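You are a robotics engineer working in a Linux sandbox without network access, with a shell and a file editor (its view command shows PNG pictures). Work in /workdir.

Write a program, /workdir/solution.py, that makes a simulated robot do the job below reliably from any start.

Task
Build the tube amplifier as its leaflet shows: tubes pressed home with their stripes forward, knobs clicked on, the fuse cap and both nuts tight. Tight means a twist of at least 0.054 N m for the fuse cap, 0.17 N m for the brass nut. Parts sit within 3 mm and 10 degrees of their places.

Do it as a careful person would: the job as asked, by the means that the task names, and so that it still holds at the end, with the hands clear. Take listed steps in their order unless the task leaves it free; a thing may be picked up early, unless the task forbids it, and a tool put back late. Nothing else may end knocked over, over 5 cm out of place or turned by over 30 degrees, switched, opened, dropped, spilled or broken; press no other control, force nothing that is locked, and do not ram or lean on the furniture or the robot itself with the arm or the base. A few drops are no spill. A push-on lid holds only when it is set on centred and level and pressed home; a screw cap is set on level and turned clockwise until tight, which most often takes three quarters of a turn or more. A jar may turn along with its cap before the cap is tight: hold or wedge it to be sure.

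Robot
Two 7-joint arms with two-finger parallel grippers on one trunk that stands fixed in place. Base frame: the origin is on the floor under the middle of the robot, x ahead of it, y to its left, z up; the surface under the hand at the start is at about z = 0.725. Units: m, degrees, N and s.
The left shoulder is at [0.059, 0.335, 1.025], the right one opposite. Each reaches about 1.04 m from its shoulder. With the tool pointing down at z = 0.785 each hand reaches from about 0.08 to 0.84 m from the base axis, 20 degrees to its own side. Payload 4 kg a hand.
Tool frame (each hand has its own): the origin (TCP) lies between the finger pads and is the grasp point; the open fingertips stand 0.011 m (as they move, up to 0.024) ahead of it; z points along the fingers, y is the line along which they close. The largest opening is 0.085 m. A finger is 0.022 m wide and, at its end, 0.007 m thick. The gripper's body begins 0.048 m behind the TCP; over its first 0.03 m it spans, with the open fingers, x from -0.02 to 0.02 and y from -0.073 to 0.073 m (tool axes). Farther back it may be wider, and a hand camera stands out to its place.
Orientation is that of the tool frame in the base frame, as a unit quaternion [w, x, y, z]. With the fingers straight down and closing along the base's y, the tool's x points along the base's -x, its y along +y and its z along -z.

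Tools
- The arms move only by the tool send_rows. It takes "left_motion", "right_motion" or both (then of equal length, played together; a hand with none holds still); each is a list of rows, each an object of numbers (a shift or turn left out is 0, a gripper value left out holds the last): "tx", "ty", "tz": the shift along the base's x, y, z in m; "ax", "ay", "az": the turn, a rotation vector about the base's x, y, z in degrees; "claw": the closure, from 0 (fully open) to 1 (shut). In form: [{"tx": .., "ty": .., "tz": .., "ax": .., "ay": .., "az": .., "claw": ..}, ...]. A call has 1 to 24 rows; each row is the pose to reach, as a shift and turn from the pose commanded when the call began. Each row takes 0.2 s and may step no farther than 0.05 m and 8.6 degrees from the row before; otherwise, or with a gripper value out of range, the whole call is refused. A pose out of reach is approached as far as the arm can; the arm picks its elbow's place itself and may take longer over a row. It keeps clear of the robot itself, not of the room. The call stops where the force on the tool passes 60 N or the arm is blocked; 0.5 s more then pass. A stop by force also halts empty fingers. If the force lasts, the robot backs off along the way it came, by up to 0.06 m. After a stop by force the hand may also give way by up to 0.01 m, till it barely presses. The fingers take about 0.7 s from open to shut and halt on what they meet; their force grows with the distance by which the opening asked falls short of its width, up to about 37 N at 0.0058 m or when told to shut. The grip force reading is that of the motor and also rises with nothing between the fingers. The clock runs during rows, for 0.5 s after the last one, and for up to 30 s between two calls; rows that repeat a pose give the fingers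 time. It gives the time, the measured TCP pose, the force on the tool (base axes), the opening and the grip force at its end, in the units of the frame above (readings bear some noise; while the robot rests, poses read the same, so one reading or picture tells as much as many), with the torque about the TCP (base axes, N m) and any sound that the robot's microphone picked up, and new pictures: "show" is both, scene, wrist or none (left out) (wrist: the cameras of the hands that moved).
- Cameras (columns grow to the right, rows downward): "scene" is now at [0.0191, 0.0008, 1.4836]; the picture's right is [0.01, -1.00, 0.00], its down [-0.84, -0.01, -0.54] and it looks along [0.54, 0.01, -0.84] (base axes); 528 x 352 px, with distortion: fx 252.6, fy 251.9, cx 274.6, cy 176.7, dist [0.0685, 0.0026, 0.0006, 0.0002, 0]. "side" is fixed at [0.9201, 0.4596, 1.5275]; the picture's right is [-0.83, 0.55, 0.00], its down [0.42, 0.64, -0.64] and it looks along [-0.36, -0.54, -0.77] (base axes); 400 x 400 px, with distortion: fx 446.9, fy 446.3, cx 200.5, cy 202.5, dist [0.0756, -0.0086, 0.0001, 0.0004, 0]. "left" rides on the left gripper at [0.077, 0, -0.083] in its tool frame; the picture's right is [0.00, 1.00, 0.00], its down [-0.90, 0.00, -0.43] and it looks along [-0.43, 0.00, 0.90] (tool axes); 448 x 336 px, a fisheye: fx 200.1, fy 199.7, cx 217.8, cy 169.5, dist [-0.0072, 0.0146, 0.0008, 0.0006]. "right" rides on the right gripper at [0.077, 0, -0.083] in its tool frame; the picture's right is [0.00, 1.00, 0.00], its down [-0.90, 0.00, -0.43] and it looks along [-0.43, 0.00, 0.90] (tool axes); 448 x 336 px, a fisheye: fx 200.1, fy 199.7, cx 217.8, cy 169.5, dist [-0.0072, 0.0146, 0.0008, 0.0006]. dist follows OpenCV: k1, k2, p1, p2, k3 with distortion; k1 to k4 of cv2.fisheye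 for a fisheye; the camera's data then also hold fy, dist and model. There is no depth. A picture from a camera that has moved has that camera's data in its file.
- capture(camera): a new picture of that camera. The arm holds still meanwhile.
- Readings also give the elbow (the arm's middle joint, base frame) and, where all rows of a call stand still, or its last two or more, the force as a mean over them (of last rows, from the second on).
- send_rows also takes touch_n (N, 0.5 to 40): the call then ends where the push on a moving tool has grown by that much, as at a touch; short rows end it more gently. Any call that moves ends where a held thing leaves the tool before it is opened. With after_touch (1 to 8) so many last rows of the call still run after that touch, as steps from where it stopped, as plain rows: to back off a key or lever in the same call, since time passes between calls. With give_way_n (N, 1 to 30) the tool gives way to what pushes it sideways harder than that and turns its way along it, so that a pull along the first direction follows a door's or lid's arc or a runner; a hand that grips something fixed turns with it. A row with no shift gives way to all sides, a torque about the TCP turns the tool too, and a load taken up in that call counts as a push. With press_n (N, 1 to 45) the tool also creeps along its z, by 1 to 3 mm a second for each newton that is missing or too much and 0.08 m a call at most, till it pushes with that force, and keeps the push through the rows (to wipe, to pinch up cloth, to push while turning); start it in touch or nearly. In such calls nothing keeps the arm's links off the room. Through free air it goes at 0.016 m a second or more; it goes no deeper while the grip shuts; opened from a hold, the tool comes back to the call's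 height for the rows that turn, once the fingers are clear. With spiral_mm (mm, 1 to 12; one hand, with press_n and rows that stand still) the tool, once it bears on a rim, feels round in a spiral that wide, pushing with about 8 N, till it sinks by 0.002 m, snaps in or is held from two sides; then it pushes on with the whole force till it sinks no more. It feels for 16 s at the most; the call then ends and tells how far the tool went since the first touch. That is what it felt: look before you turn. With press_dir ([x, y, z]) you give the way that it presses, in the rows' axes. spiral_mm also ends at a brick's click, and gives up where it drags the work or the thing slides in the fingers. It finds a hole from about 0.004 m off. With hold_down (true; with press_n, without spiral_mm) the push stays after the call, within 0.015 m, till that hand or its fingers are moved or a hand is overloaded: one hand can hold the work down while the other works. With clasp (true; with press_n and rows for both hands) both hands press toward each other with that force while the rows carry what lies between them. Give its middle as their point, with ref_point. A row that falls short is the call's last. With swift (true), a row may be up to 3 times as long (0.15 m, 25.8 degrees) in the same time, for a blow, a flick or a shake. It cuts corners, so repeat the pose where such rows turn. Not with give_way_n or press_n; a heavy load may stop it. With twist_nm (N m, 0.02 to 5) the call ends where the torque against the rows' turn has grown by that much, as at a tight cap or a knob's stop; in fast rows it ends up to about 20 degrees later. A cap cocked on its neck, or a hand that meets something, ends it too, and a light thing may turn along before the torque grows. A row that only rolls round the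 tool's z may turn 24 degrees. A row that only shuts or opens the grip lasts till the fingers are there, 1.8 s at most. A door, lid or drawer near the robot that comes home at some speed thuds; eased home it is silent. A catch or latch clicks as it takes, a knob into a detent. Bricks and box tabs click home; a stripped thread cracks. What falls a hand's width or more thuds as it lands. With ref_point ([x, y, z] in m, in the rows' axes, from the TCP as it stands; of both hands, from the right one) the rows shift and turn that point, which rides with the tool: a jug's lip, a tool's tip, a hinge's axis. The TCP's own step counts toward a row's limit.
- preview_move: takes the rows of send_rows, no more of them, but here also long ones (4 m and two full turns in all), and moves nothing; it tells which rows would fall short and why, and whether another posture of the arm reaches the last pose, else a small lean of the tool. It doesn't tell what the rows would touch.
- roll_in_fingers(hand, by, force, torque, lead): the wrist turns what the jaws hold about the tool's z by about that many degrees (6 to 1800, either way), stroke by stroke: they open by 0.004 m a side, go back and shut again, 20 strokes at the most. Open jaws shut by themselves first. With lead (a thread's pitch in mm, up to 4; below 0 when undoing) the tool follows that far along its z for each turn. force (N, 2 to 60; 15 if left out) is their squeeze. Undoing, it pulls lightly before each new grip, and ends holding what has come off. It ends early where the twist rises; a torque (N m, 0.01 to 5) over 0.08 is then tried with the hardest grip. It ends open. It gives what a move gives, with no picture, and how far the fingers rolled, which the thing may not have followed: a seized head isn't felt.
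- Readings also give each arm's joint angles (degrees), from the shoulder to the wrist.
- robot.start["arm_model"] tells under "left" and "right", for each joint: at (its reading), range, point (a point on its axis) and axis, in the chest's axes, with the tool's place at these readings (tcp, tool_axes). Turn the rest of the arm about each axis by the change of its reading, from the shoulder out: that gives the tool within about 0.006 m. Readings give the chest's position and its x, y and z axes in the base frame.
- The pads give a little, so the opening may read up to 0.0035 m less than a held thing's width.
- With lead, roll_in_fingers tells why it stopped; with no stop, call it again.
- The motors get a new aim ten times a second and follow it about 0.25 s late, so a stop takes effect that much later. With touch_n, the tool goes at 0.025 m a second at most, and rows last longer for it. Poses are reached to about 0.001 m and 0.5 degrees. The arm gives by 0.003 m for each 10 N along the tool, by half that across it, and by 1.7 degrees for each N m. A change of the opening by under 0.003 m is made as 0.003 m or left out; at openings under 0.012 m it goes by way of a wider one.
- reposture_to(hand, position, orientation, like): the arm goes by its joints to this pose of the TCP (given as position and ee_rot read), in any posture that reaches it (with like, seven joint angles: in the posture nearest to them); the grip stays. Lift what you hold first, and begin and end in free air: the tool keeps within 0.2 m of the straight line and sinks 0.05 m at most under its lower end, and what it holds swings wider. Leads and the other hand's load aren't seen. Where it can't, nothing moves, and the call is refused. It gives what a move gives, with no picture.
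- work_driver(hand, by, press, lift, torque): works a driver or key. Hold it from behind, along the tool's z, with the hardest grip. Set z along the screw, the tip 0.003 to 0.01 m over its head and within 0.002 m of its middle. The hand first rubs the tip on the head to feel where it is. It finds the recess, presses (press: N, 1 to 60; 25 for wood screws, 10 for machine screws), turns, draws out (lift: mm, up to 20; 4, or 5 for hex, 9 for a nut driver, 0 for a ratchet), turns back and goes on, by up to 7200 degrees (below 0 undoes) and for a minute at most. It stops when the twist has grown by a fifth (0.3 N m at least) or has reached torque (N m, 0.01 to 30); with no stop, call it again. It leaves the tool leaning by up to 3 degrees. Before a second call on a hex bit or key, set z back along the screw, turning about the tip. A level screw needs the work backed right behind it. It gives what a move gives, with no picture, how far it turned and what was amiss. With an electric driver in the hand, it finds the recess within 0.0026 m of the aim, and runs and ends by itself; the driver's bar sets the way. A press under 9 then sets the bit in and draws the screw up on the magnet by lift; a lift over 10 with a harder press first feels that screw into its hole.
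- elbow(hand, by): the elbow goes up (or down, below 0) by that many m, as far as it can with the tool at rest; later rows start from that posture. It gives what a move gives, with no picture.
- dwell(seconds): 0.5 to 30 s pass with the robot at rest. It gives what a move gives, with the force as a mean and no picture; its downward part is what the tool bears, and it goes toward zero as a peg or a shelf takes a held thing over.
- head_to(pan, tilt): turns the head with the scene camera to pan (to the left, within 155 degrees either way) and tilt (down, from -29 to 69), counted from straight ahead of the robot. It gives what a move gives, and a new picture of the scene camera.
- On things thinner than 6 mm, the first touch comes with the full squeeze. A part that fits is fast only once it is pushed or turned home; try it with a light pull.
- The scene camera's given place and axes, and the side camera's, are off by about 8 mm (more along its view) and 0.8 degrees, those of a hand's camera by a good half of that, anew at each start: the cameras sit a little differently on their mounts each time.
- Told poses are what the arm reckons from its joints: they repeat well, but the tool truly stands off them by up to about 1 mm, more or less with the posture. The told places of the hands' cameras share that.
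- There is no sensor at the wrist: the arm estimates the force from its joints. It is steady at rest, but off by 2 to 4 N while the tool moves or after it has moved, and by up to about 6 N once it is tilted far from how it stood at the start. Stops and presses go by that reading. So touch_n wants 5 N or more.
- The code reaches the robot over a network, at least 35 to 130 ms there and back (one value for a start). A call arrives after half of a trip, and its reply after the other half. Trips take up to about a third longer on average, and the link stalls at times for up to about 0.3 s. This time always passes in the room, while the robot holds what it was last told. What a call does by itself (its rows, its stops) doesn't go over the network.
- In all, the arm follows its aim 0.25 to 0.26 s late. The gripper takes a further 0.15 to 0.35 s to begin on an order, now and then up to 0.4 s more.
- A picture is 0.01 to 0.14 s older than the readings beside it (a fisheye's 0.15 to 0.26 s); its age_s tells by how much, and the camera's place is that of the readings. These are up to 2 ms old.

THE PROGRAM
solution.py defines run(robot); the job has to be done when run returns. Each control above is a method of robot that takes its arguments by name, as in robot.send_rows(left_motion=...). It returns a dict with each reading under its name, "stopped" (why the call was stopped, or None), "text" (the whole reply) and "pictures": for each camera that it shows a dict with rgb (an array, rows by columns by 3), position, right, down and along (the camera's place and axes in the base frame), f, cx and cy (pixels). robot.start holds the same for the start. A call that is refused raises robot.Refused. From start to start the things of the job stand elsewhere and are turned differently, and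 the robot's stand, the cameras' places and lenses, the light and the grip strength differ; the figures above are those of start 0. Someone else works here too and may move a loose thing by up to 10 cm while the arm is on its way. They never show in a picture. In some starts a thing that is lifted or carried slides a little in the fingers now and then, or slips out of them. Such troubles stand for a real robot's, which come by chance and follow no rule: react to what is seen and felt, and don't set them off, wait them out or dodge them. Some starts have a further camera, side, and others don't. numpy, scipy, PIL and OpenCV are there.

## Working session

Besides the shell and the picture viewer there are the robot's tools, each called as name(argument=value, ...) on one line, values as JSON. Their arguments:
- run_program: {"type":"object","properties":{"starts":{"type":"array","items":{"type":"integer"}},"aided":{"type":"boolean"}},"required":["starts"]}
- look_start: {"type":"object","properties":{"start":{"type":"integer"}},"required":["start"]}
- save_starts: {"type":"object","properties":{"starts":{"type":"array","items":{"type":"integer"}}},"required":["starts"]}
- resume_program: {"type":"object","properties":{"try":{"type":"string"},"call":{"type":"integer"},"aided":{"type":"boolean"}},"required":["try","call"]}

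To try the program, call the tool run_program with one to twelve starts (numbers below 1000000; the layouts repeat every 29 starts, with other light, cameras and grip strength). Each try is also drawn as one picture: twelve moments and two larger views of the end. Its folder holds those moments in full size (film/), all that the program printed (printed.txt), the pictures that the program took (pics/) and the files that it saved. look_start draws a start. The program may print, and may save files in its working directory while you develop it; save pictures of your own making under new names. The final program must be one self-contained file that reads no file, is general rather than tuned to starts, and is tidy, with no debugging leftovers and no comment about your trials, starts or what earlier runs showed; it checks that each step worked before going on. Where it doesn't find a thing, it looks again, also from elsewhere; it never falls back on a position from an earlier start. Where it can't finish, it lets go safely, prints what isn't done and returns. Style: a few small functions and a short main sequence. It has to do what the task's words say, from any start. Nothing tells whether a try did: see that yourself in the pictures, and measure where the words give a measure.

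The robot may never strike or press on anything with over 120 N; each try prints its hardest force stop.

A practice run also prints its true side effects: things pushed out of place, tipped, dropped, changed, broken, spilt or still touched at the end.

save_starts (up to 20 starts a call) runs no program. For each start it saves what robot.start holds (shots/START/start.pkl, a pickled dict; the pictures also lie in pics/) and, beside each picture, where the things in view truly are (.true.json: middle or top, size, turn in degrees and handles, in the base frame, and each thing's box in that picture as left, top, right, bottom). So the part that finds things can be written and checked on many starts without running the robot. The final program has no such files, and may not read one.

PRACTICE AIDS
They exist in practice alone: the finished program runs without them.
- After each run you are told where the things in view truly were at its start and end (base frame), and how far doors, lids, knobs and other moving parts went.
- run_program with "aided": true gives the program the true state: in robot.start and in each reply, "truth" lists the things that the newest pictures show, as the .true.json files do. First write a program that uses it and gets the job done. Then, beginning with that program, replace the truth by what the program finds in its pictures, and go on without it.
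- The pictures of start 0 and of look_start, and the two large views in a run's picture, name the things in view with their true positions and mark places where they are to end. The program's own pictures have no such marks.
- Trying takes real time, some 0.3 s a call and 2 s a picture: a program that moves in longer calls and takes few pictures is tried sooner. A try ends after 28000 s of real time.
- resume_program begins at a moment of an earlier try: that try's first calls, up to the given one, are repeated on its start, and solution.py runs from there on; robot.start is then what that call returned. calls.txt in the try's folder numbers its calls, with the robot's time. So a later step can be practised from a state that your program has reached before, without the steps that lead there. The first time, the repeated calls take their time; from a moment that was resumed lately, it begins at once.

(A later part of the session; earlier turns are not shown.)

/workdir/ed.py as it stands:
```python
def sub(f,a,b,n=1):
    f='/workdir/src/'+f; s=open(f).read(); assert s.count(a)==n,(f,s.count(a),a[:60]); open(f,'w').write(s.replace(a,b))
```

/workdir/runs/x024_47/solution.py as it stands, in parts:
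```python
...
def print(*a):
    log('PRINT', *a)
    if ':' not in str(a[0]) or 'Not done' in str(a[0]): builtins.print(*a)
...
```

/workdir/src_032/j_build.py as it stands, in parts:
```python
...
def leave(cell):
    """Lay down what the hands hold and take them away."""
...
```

```bash
cd /workdir && ls src && cat src/j_build.py src/[k-w]_*.py 2>/dev/null
```

```text
a_core.py
b_view.py
c_arm.py
d_chassis.py
e_space.py
f_parts.py
g_cell.py
h_hold.py
i_handle.py
j_build.py
x_all.py
x_collect.py
x_e2.py
x_explore.py
x_mech.py
x_settle.py
x_spin.py
y_helpers.py
z_debug.py


# --- Building ---

SEATS = ([Seat(COVER, 'cover', TRANSFORMER, 0, 0.034), Seat(FUSE, 'fuse', FUSE_HOLDER, 0, 0.022),
          Seat(CAP, 'fuse cap', FUSE_HOLDER, 0.0161, 0.032, 0.0026)]
         + [Seat(SMALL_TUBE, f'{name} small tube', SOCKETS[i], 0.002, 0.014) for name, i in (('left', 1), ('right', 2))]
         + [Seat(LARGE_TUBE, f'{name} large tube', SOCKETS[i], 0.002, 0.014) for name, i in (('left', 0), ('right', 3))]
         + [Seat(SPACER, f'{name} spacer', stud, 0, 0.051) for name, stud in zip(('left', 'right'), STUDS)]
         + [Seat(PLATE, 'guard plate', np.zeros(3), 0.034, 0.099)]
         + [Seat(NUT, f'{name} nut', stud, 0.039, 0.051, 0.006) for name, stud in zip(('left', 'right'), STUDS)]
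         + [Seat(KNOB, f'{name} knob', shaft, 0.0035, 0.013) for name, shaft in zip(('left', 'middle', 'right'), SHAFTS)])
# For what is screwed on: its turns, the twist to stop at, and how far the grip is asked to give.
THREADS = {CAP: (2, 0.18, 0.0048), NUT: (6, 0.25, 0.01)}


def find_chassis_again(arm):
    cell, before = arm.cell, arm.cell.chassis
    overview(cell)
    if not place_chassis(cell, [view for view, _, _ in view_chassis(cell, [arm])]):
        cell.chassis = before
        raise Trouble('the chassis was not found again')


def hover(arm, seat):
    """Bring the part to just over its seat, checking that the chassis is still where it was."""
    cell = arm.cell
    for found_anew in (False, True):
        _, spin = seat_plan(arm, arm.hold, seat)
        if spin is None:
            raise Trouble(f'the {seat.name} cannot be brought over its place')
        at, axes = arm.hold.tool_for(seat.part(spin).moved(cell.chassis))
        travel(arm, at + UP * (seat.drop + 0.015), axes)
        if track_chassis(cell, arm.capture()) or found_anew:
            break
        find_chassis_again(arm.other)
    at, axes = arm.hold.tool_for(seat.part(spin).moved(cell.chassis))
    arm.line(at + cell.chassis[1][:, 2] * (seat.drop + 0.006), axes, step=0.005)


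def gap(arm, seat):
    """How far the held part is over its seat."""
    part = arm.hold.moved((arm.at, arm.axes)).moved(inverse(*arm.cell.chassis))
    return (part.at - seat.part().at)[2] - seat.thread


def press(arm, poses, force, **options):
    return arm.send(poses, press_n=force, press_dir=list(-arm.cell.chassis[1][:, 2]), **options)


def find_keyway(arm, seat, widely):
    """Turn a tube to and fro on its socket until its key drops in. After a small turn it is turned back to where
    its stripe is forward, after a large one on towards the middle of the keyway."""
    def swivel(degrees):
        at, axes = arm.aim
        middle, R = at + axes @ arm.hold.at, turn(arm.cell.chassis[1][:, 2], degrees)
        press(arm, [(middle + R @ (at - middle), R @ axes)] * 4, 8)

    turned = 0
    for step in [0, 0, 6, -12, 6] + widely * ([6] * 4 + [-6] * 8 + [6] * 4):
        swivel(step)
        turned += step
        if gap(arm, seat) < 0.005:
            return swivel(step if abs(turned) > 6 else -turned)


def lower(arm, seat):
    """Lower the part on to its seat, feeling for the way in where it meets a rim."""
    up, slack = arm.cell.chassis[1][:, 2], 0.0012 if seat.kind in THREADS else 0.003
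    for attempt in range(4):
        arm.line(arm.aim[0] - up * (max(gap(arm, seat), 0) + 0.003), step=0.004, touch_n=6)
        if gap(arm, seat) < slack + 0.001 * attempt:
            return
        if seat.kind in TUBES and (gap(arm, seat) < 0.0105) != attempt % 2:
            find_keyway(arm, seat, attempt > 1)
        else:
            press(arm, [arm.aim] * 4, 9, spiral_mm=3 + attempt)
        arm.ease()
        if gap(arm, seat) < (slack + 0.001 if seat.kind in FASTENED else 0.012):
            return
    raise Trouble(f'the {seat.name} does not go on to its place')


def press_home(arm, snaps):
    """Press ever harder until a snap is heard; tell whether it was."""
    for force in (18, 24, 30):
        if arm.cell.snaps == snaps:
            press(arm, [arm.aim] * 6, force)
    arm.ease()
    return arm.cell.snaps > snaps


def press_on_top(arm, seat, snaps):
    """Press a part home with closed fingertips."""
    top = seat.part().moved(arm.cell.chassis).at + UP * seat.kind.height / 2
    arm.set_opening(0)
    at = top - arm.aim[1][:, 2] * tip_ahead(0)
    arm.line(at + UP * 0.012, step=0.01)
    home = arm.touch(at - UP * 0.008) and press_home(arm, snaps)
    arm.line(at + UP * 0.03, step=0.01)
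    return home


def upright_plan(cell, place, opening, sweep):
    """The arm and the tool's pose, upright on the chassis with the TCP at a place of it, with room to roll by the sweep."""
    at, up, solids = cell.chassis[0] + cell.chassis[1] @ place, cell.chassis[1][:, 2], cell.obstacles()

    def poses(azimuth):
        return [(at, cell.chassis[1] @ down(azimuth + turned)) for turned in range(0, -sweep - 1, -30)]

    choices = [(max(stretch(arm, pose, 0.03 * up) for pose in poses(azimuth)) + 0.3 * (arm.at[2] > 0.92), arm, azimuth)
               for arm in cell.arms for azimuth in range(0, 360, 15)]
    _, best = cheapest(choices, lambda _, azimuth: max(crowding(pose, opening, 0.03 * up, solids) for pose in poses(azimuth)))
    if not best:
        raise Trouble('no room for an upright hand')
    return best[0], poses(best[1])[0]


def feel_top(cell, seat):
    """How far the top of a part stands over where it should be, felt with the fingertips."""
    opening, up = 0.009 * (seat.kind in (SPACER, NUT)), cell.chassis[1][:, 2]
    place = seat.foot + UP * (seat.kind.height + tip_ahead(opening)) + X * 0.099 * (seat.kind is PLATE)
    arm, (at, axes) = upright_plan(cell, place + UP * 0.005, opening, 0)
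    preset(arm, opening)
    travel(arm, at + up * 0.025, axes)
    arm.touch(at - up * 0.011)
    height = (arm.at - at) @ up + 0.005
    arm.line(at + up * 0.03, step=0.012)
    return height


def rests_on_seat(cell, seat):
    """Whether a part is down on its seat or its thread. A nut that slides past the thread is upside down."""
    height = feel_top(cell, seat)
    if seat.kind is NUT and abs(height) < 0.002:
        cell.unsure = cell.unsure.upturned()
    return abs(height - seat.thread) < 0.004


def insert(arm, seat):
    """Set the held part on its seat; press it home if it snaps, else feel whether it is down."""
    cell, snaps, snapping = arm.cell, arm.cell.snaps, seat.kind in TUBES + (KNOB,)
    hover(arm, seat)
    if seat.kind in TUBES and abs(arm.opening - arm.hold.width) > 0.00015 and cell.troubles < 2:
        raise Trouble(f'the {seat.name} has shifted in the fingers')
    lower(arm, seat)
    home = snapping and press_home(arm, snaps)
    let_go(arm, 0.006, cell.chassis[1][:, 2] * np.linalg.norm(way_out(arm.hold, arm.axes)))
    cell.unsure = seat.part().moved(cell.chassis)
    if not (home or (press_on_top(arm, seat, snaps) if snapping else rests_on_seat(cell, seat))):
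        raise Trouble(f'the {seat.name} is not home')


def screw(cell, seat):
    """Screw a part down by quarter turns until the twist stops several in a row, more of them if that comes early."""
    turns, twist, give = THREADS[seat.kind]
    hold, up = holds(seat.kind)[0][1], cell.chassis[1][:, 2]
    opening, lowest = hold.width + 0.009, seat.foot + UP * (tip_ahead(hold.width) + 0.002 + 0.004 * (seat.kind is CAP))
    arm, (at, axes) = upright_plan(cell, lowest, opening, 90)
    preset(arm, opening)
    travel(arm, at + up * 0.035, axes)
    arm.line(at + up * seat.thread, step=0.005, touch_n=6)
    done, stops, tight = 0, 0, False
    while not tight and done < turns + 3 and abs(arm.set_opening(hold.width - give) - hold.width) < 0.003:
        end = at + up * (seat.thread * max(1 - (done + 0.25) / turns, 0) - 0.001), turn(up, -90) @ axes
        stopped = arm.play(straight(arm.aim, end, turn_step=10), twist_nm=twist)
        turned = angle_between(arm.axes[:, 0], axes[:, 0])
        done, stops = done + turned / 360, stops + 1 if stopped and (turned < 50 or not stops) else 0
        tight = stops >= (2 if done > turns - 0.1 else 4)
        at = at + (arm.at - at) * [0.5, 0.5, 0]
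        arm.set_opening(opening)
        if not tight:
            arm.play(straight(arm.aim, (at + up * seat.thread * max(1 - done / turns, 0), axes), turn_step=22.5))
    arm.set_opening(opening)
    arm.line(arm.aim[0] + up * 0.035, step=0.012)
    return tight


def tighten(cell, seat):
    for _ in range(3):
        if screw(cell, seat) and feel_top(cell, seat) < 0.0025:
            return
    raise Trouble(f'the {seat.name} did not get tight')


def recover(cell, keep=()):
    """Free the hands of all but the kinds to keep, and note where a lost part is to be looked for.
    After a bump the chassis may have moved."""
    for arm in cell.arms:
        if arm.hold and arm.opening < 0.6 * arm.hold.width:
            lost, arm.hold = arm.hold.moved((arm.at, arm.axes)), None
            lost.at[2] -= min(floor.distance(lost.at) for floor in cell.floors()) - lost.kind.width / 2
            cell.parts.append(Part(lost.kind, lost.at, np.eye(3), HANDLED))
            cell.strayed.add(lost.kind)
        arm.ease()
        if arm.at[2] < 0.9:
            arm.line(*raised(arm, arm.aim, arm.aim[0][2] + 0.04 + 0.06 * cell.bumped), step=0.01)
    if cell.bumped:
        cell.bumped = False
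        find_chassis_again(min(cell.arms, key=lambda arm: bool(arm.hold)))
    if cell.unsure:
        part, cell.unsure = cell.unsure, None
        cell.parts.append(Part(part.kind, part.at, part.axes, HANDLED))
        cell.strayed.add(part.kind)
    for arm in cell.arms:
        if arm.hold and arm.hold.kind not in keep:
            put_down(arm)


def mount_part(cell, seat):
    """Bring a part to a seat; tell whether one is there now."""
    try:
        arm = fetch(cell, seat)
    except Fast:
        return True
    if arm:
        insert(arm, seat)
    return bool(arm)


def fit(cell, seat):
    """Bring a part to a seat and make it fast there; tell whether that was done."""
    cell.troubles = cell.stagings = 0
    for _ in range(20):
        try:
            if cell.troubles:
                recover(cell, TUBES if cell.troubles % 3 else ())
            if mount_part(cell, seat):
                if seat.kind in THREADS:
                    tighten(cell, seat)
                return True
        except (Trouble, cell.robot.Refused) as trouble:
            print(f'{seat.name}: {trouble}')
            cell.troubles += 1
    return False


def get_ready(cell):
    """Find the chassis, the mat and the parts, with a second and a third look where the first fails."""
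    for attempt in range(3):
        try:
            return take_stock(cell, calibrate(cell, attempt))
        except Trouble as trouble:
            print(f'looking round: {trouble}')
    raise Trouble('the work was not found')


def leave(cell):
    """Lay down what the hands hold and take them away."""
    for _ in range(4):
        try:
            recover(cell)
            for arm in cell.arms:
                park(arm)
            return
        except (Trouble, cell.robot.Refused) as trouble:
            print(f'leaving: {trouble}')


def run(robot):
    cell = Cell(robot, SEATS)
    try:
        get_ready(cell)
        while cell.seats and fit(cell, cell.seats[0]):
            seat, cell.unsure = cell.seats.pop(0), None
            cell.fitted += seat.solids()
            cell.parts = [part for part in cell.parts if cell.wanted(part.kind)]
    except (Trouble, robot.Refused) as trouble:
        print(trouble)
    leave(cell)
    print('Not done: ' + ', '.join(seat.name for seat in cell.seats) if cell.seats else 'The amplifier is built.')
```

```bash
cd /workdir && cat src/a_*.py | head -60; cat src/i_*.py
```

```text
"""Build the tube amplifier in the order of its leaflet.

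The chassis is found by its edges and sockets, which also calibrates the hands' cameras, and the loose parts by their
colours and outlines. Each part is looked at closely, gripped, turned upright on the table or between the hands if
need be, and set on its seat. A snap or a touch confirms it there before the next one is fetched.
"""
from copy import copy
from functools import cache
from itertools import product

import cv2
import numpy as np
from scipy import ndimage
from scipy.spatial.transform import Rotation

X, Y, UP = np.eye(3)


def unit(v):
    v = np.asarray(v, float)
    return v / (np.linalg.norm(v, axis=-1, keepdims=True) + 1e-12)


def cross(a, b):
    return np.array([a[1] * b[2] - a[2] * b[1], a[2] * b[0] - a[0] * b[2], a[0] * b[1] - a[1] * b[0]])


def rotmat(w):
    return cv2.Rodrigues(np.asarray(w, float))[0]


def rotvec(R):
    return Rotation.from_matrix(R).as_rotvec()


def turn(axis, degrees):
    return rotmat(unit(axis) * np.radians(degrees))


def angle_between(a, b):
    return np.degrees(np.arccos(np.clip(unit(a) @ unit(b), -1, 1)))


def angle_about(axis, a, b):
    """The turn about the axis that takes a to b, in degrees."""
    return np.degrees(np.arctan2(cross(a, b) @ axis, a @ b - (a @ axis) * (b @ axis)))


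def wrap(degrees):
    return (degrees + 180) % 360 - 180


def heading(degrees):
    return np.array([np.cos(np.radians(degrees)), np.sin(np.radians(degrees)), 0.0])


def frame(z, x):
    """Axes (as columns) with the given z and an x as near to the given one as can be."""
    z = unit(z)
    x = unit(x - z * (x @ z))


# --- Taking, laying down and passing parts ---

def close_on(arm, hold):
    """Shut the fingers; tell whether they meet something of the right width."""
    return -0.0035 < arm.set_opening(0) - hold.width < 0.003


def let_go(arm, play, way):
    """Open the fingers by so much and take them away."""
    opening, arm.hold = arm.opening, None
    arm.set_opening(opening + play)
    arm.line(arm.aim[0] + way, step=0.015)


def resists(arm):
    """Whether what the fingers hold resists a light pull."""
    at, before = arm.aim[0], arm.reading('contact_force')[2]
    arm.line(at + UP * 0.005, step=0.002)
    pull = before - arm.reading('contact_force')[2]
    if pull > 7:
        arm.line(at, step=0.002)
    return pull > 7


def grasp(arm, part, hold, pose, opening, seat):
    """Take a part and lift it. The grip counts as failed until the fingers hold it."""
    cell, way = arm.cell, way_out(hold, pose[1])
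    cell.failed_grips.append((part.at, pose[1]))
    preset(arm, opening)
    travel(arm, pose[0] + way, pose[1])
    if len(cell.failures(part)) == 1 and rated(part.kind, part.at, part.axes, [picture(arm)]).merit < 0.28 * min(part.merit, 1):
        raise Trouble(f'the {part.kind.name} is no longer where it was')
    for _ in range(2):
        if arm.line(*pose, step=0.005, touch_n=6):
            arm.line(arm.aim[0] + 0.001 * unit(way))
        if np.linalg.norm(arm.at - pose[0]) < 0.0045:
            break
    short = arm.axes.T @ (pose[0] - arm.at) * [1, 0, 1]
    if np.linalg.norm(short) > 0.0045 or not close_on(arm, hold):
        arm.set_opening(opening)
        arm.line(pose[0] + way, step=0.015)
        raise Trouble(f'the grip on the {part.kind.name} failed')
    cell.failed_grips.pop()
    cell.parts.remove(part)
    arm.hold, arm.source = hold.posed(hold.at + short, hold.axes), pose
    if apart(part.at, seat.part().moved(cell.chassis).at) < 0.005 and part.kind in FASTENED and resists(arm):
        let_go(arm, opening - hold.width, way)
        raise Fast
    arm.line(arm.aim[0] + UP * 0.03, step=0.008)


def put_down(arm):
    """Lay what the hand holds on the bare table, or else where it came from."""
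    pose = table_plan(arm, arm.hold, free_spots(arm.cell, 2))[1] or table_plan(arm, arm.hold, free_spots(arm.cell, 8))[1] or arm.source
    if not pose:
        raise Trouble(f'no place to lay the {arm.hold.kind.name} down')
    travel(arm, pose[0] + UP * 0.022, pose[1])
    for _ in range(2):
        if arm.at[2] > pose[0][2] + 0.0015:
            arm.line(pose[0] - UP * 0.004, step=0.003, touch_n=6)
    part, way = arm.hold.moved((arm.at, arm.axes)), way_out(arm.hold, pose[1])
    part.merit = HANDLED
    arm.cell.parts.append(part)
    let_go(arm, 0.014, way)


def refit_hold(arm, views, shift, twist, cocked=0):
    """The hold as views (in the tool's frame) show it: the part may lie anyhow between the fingers' faces,
    and be cocked against them by some degrees."""
    hold, kind = arm.hold, arm.hold.kind
    size = np.sqrt(kind.size.max() * kind.width) * 1000

    def score(places, frames):
        strayed = np.linalg.norm(places - hold.at, axis=1) / shift + np.degrees(np.linalg.norm(frames[:, :, 2] - hold.axes[:, 2], axis=1)) / twist
        return (colour_match(kind, places, frames, views)[0] / size ** 2 + edge_match(kind, places, frames, views)[0] / size
                - 0.03 * strayed)

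    places, frames = evolve(score, hold.at[None], hold.axes[None], np.array([shift, cocked / 4000, shift]), [cocked, twist, 0], 7, 1)
    return hold.posed(places[0], frames[0])


def in_tool(arm, view):
    return view.moved(inverse(arm.at, arm.axes))


def hands_gap(hold, theirs, opening):
    """The least gap between a hand with one hold on a part and the other hand on its way to another."""
    at, axes = theirs.tool_for(hold)
    own = hand_balls(hold.width + 0.016)
    other = np.vstack([placed(hand_balls(opening), at - back * axes[:, 2], axes) for back in (0, 0.02, 0.05)])
    return np.min(np.linalg.norm(own[:, None, :3] - other[:, :3], axis=2) - own[:, 3:] - other[:, 3])


def meeting_plan(arm, offers):
    """Of the offers (cost, hold for the other hand) the best, and where the tube should be held out for it."""
    hold, other, solids = arm.hold, arm.other, arm.cell.in_the_way()
    towards = other.side if hold.style == 'base' else arm.side
    places = []
    for x, z, azimuth, rise, spin in product((0.33, 0.39, 0.45), (0.83, 0.88, 0.94), (55, 80, 105, 130), (15, 35, 55), range(0, 360, 20)):
        axes = frame(heading(azimuth * towards) + UP * np.tan(np.radians(rise)), UP) @ turn(UP, spin)
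        tube = Part(hold.kind, np.array([x, 0, z]), axes)
        pose = hold.tool_for(tube)
        if pose[1][2, 2] < -0.3 and (strain := arm.strain(*pose)) < 1:
            places.append((strain + (z - 0.83) / 0.08 + (1 + pose[1][2, 2]) ** 2 + arm.cell.troubles * arm.cell.random.random(), tube))

    def hindrance(theirs, tube):
        own, pose = hold.tool_for(tube), theirs.tool_for(tube)
        rolls = [(own[0], own[1] @ turn(UP, roll)) for roll in range(0, 360, 60 if hold.style == 'top' else 360)]
        poses = [(pose[0] - back * pose[1][:, 2], pose[1]) for back in (0, 0.08)]
        strain = np.inf if pose[1][2, 2] > -0.3 else max(other.strain(*each) for each in poses) + (1 + pose[1][2, 2]) ** 2
        if theirs.style == 'top':
            rolls += [(pose[0], pose[1] @ turn(UP, roll)) for roll in range(60, 360, 60)]
        return strain if strain > 3 or clearances(hand_balls(0.06), rolls + poses, solids).min() > 0.015 else np.inf

    @cache
    def place_for(theirs):
        if hands_gap(hold, theirs, theirs.width + 0.024) < 0.003:
            return np.inf, None
        return cheapest(places, lambda tube: hindrance(theirs, tube))

    least = min([cost for cost, _ in places], default=0)
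    _, best = cheapest([(cost + least, theirs) for cost, theirs in offers], lambda theirs: max(place_for(theirs)[0] - least - 0.4, 0))
    if not best:
        raise Trouble(f'the hands cannot meet with the {hold.kind.name}')
    return best[0], place_for(best[0])[1][0]


def meet(arm, offers):
    """Hold the tube out, and bring the other hand to just short of the best of the offered holds."""
    theirs, tube = meeting_plan(arm, offers)
    travel(arm, *arm.hold.tool_for(tube))
    preset(arm.other, theirs.width + 0.024)
    at, axes = theirs.tool_for(tube)
    travel(arm.other, at - 0.08 * axes[:, 2], axes, alone=False)
    return theirs


def hand_over(giver, theirs):
    taker = giver.other
    giver.hold = refit_hold(giver, [in_tool(giver, picture(arm)) for arm in (giver, taker)], 0.004, 12)
    at, axes = theirs.tool_for(giver.hold.moved((giver.at, giver.axes)))
    if taker.strain(at, axes) == np.inf or angle_between(axes[:, 2], taker.axes[:, 2]) > 20:
        return giver
    taker.line(at - 0.07 * axes[:, 2], axes, step=0.015)
    taker.line(at, step=0.005, touch_n=8)
    if np.linalg.norm(taker.at - at) > 0.004 or not close_on(taker, theirs):
        taker.set_opening(theirs.width + 0.024)
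        taker.line(at - 0.08 * axes[:, 2], step=0.015)
        raise Trouble(f'the {theirs.kind.name} could not be handed over')
    taker.hold, taker.source = theirs, None
    let_go(giver, 0.016, -0.08 * giver.axes[:, 2])
    return taker


def stripe_shows(tube, view):
    """For every other degree round a tube's base, how much of a light streak a view shows there and how well it sees;
    and which of these places faces the camera."""
    normals = np.array([heading(angle) for angle in range(0, 360, 2)]) @ tube.axes.T
    grid = tube.at + 0.0155 * normals + (np.linspace(0.016, 0.028, 9) - tube.kind.height / 2)[:, None, None] * tube.axes[:, 2]
    light = np.median(view.sample(grid)[..., 1], 0) / 255
    facing = np.sum(unit(view.pose()[0] - grid[4]) * normals, 1)
    sight = np.clip(facing - 0.4, 0, 0.3) * view.sample(grid, view.clear).mean(0)
    return np.maximum(light - np.maximum(np.roll(light, 6), np.roll(light, -6)), 0), sight, facing.argmax()


def stripe_angle(tube, views):
    """Where round a tube its stripe is. The stripe turns with the tube, while a shine stays with the camera."""
    streaks, sights, fronts = map(np.array, zip(*[stripe_shows(polish(tube, [view], 0.0008), view) for view in views]))
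    streaks = ndimage.gaussian_filter1d(streaks, 1, mode='wrap')
    shine = np.median([np.roll(streak, -i) for streak, i in zip(ndimage.maximum_filter1d(streaks, 9, mode='wrap'), fronts)], 0)
    streaks = np.maximum(streaks - [np.roll(shine, i) for i in fronts], 0)
    twice = np.sort(ndimage.maximum_filter1d(streaks, 5, mode='wrap') * (sights > 0.02), 0)[-2]
    score = (streaks * sights).sum(0) / (sights.sum(0) + 0.05) + 0.5 * twice
    if score.max() < 0.08:
        raise Trouble(f'the stripe of the {tube.kind.name} was not seen')
    return 2 * score.argmax()


def read_stripe(arm):
    """Turn the tube before the other hand's camera, to learn how it is held and where its stripe is."""
    roll = arm.side * arm.joints_for(*arm.aim)[0][6]
    (at, axes), opening, views = arm.aim, arm.opening, []
    for wanted in np.arange(-150, 151, 50) * (-1 if roll > 0 else 1):
        arm.glide(arm.swing(arm.aim, (at, axes @ turn(UP, wanted - roll))))
        views.append(in_tool(arm, picture(arm.other)))
    arm.hold = refit_hold(arm, views, 0.003, 6, cocked=4)
    arm.hold = arm.hold.spun(stripe_angle(arm.hold, views) + 90)
    arm.hold.width = opening


def pass_tube(arm, seat):
    """Pass a tube between the hands until one holds it so that it can go in with its stripe forward."""
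    prospects, known, met = Prospects(arm.cell, seat), False, False
    for _ in range(7):
        if arm.hold.style == 'base':
            offers = [(cost + prospects.direct(arm.other, each), each) for cost, hold in holds(seat.kind) if hold.style == 'top'
                      for each in spins(hold)]
            offers = offers if known else [(abs(each.lean) / 10, each) for _, each in offers if abs(each.lean) < 15]
        else:
            offers = [(abs(hold.lean - 90) / 30, each) for cost, hold in holds(seat.kind)
                      if hold.style == 'base' and cost == 0 and 65 < hold.lean < 115 for each in spins(hold)[::2]]
        if arm.hold.style == 'top':
            tube = arm.hold.moved(arm.aim)
            if not met or angle_between(arm.other.at + arm.other.axes @ CAMERA_AT - tube.at, tube.axes[:, 2]) > 115:
                meet(arm, offers)
            read_stripe(arm)
            known = True
            if prospects.direct(arm, arm.hold) < prospects.least[arm] + 1.5:
                return arm
        arm, met = hand_over(arm, meet(arm, offers)), True
    raise Trouble(f'no good hold on the {seat.kind.name}')


def fetch(cell, seat):
    """The arm that has taken a part for this seat; none if the part first had to be laid down anew."""
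    arm = next((arm for arm in cell.arms if arm.hold), None)
    if not arm:
        part, views = locate(cell, seat.kind)
        arm, hold, pose, opening, staged = pick_plan(cell, part, views, seat)
        grasp(arm, part, hold, pose, opening, seat)
        if staged:
            cell.stagings += 1
            return put_down(arm)
    return pass_tube(arm, seat) if seat.kind in TUBES else arm
```

```bash
cd /workdir && python - <<'E'
from ed import sub
sub('j_build.py',"""        except Trouble as trouble:
            print(f'looking round: {trouble}')""","""        except (Trouble, cell.robot.Refused) as trouble:
            print(f'looking round: {trouble}')""")
sub('j_build.py',"""    except (Trouble, robot.Refused) as trouble:
        print(trouble)
    leave(cell)""","""    except Exception as trouble:
        print(f'giving up: {trouble}')
    leave(cell)""")
E
./build.sh final && python names.py; diff solution.py final_032.py; rm -rf src_033; cp -r src src_033; cp solution.py final_033.py; grep -n "open(\|pickle\|import " solution.py; df -h /workdir | tail -1
```

```text
built 2143
unused ['run']
355c355
<     """The best score, place and yaw of pattern(x, y) wholly within a picture of a level grid."""
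---
>     """The best place and yaw of pattern(x, y) in a picture of a level grid, and its score."""
357c357
<     best, inner = (-np.inf,), (slice(round(half / cell), -round(half / cell)),) * 2
---
>     best = (-np.inf,)
361c361
<         score = cv2.filter2D(image, -1, template / np.abs(template).sum())[inner]
---
>         score = cv2.filter2D(image, -1, template / np.abs(template).sum(), borderType=cv2.BORDER_CONSTANT)
363c363
<             best = (score.max(), grid[inner][np.unravel_index(score.argmax(), score.shape)], yaw)
---
>             best = (score.max(), grid[np.unravel_index(score.argmax(), score.shape)], yaw)
379c379
<     _, at, yaw = match_pattern(np.minimum(blue / max(np.percentile(blue, 93), 1), 1), grid, deck_pattern, 0.17, yaws)
---
>     _, at, yaw = match_pattern(np.minimum(blue / np.percentile(blue, 93), 1), grid, deck_pattern, 0.17, yaws)
1225c1225
<     poses = [search_chassis(view, cell.chassis[0], 0.055, yaw + np.arange(-8, 9, 2), 0.002) for view in views]
---
>     poses = [search_chassis(view, cell.chassis[0], 0.035, yaw + np.arange(-8, 9, 2), 0.002) for view in views]
1336c1336
<     cell.mat = find_mat(views, cell.mat[0], 0.055, angle_about(UP, X, cell.mat[1][:, 0]) + np.arange(-3, 3.1, 0.5), 0.0015)
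---
>     cell.mat = find_mat(views, cell.mat[0], 0.035, angle_about(UP, X, cell.mat[1][:, 0]) + np.arange(-3, 3.1, 0.5), 0.0015)
2115c2115
<         except (Trouble, cell.robot.Refused) as trouble:
---
>         except Trouble as trouble:
2140,2141c2140,2141
<     except Exception as trouble:
<         print(f'giving up: {trouble}')
---
>     except (Trouble, robot.Refused) as trouble:
>         print(trouble)
7:from copy import copy
8:from functools import cache
9:from itertools import product
11:import cv2
12:import numpy as np
13:from scipy import ndimage
14:from scipy.spatial.transform import Rotation
/dev/vda        252G  8.7G   73G  11% /
```

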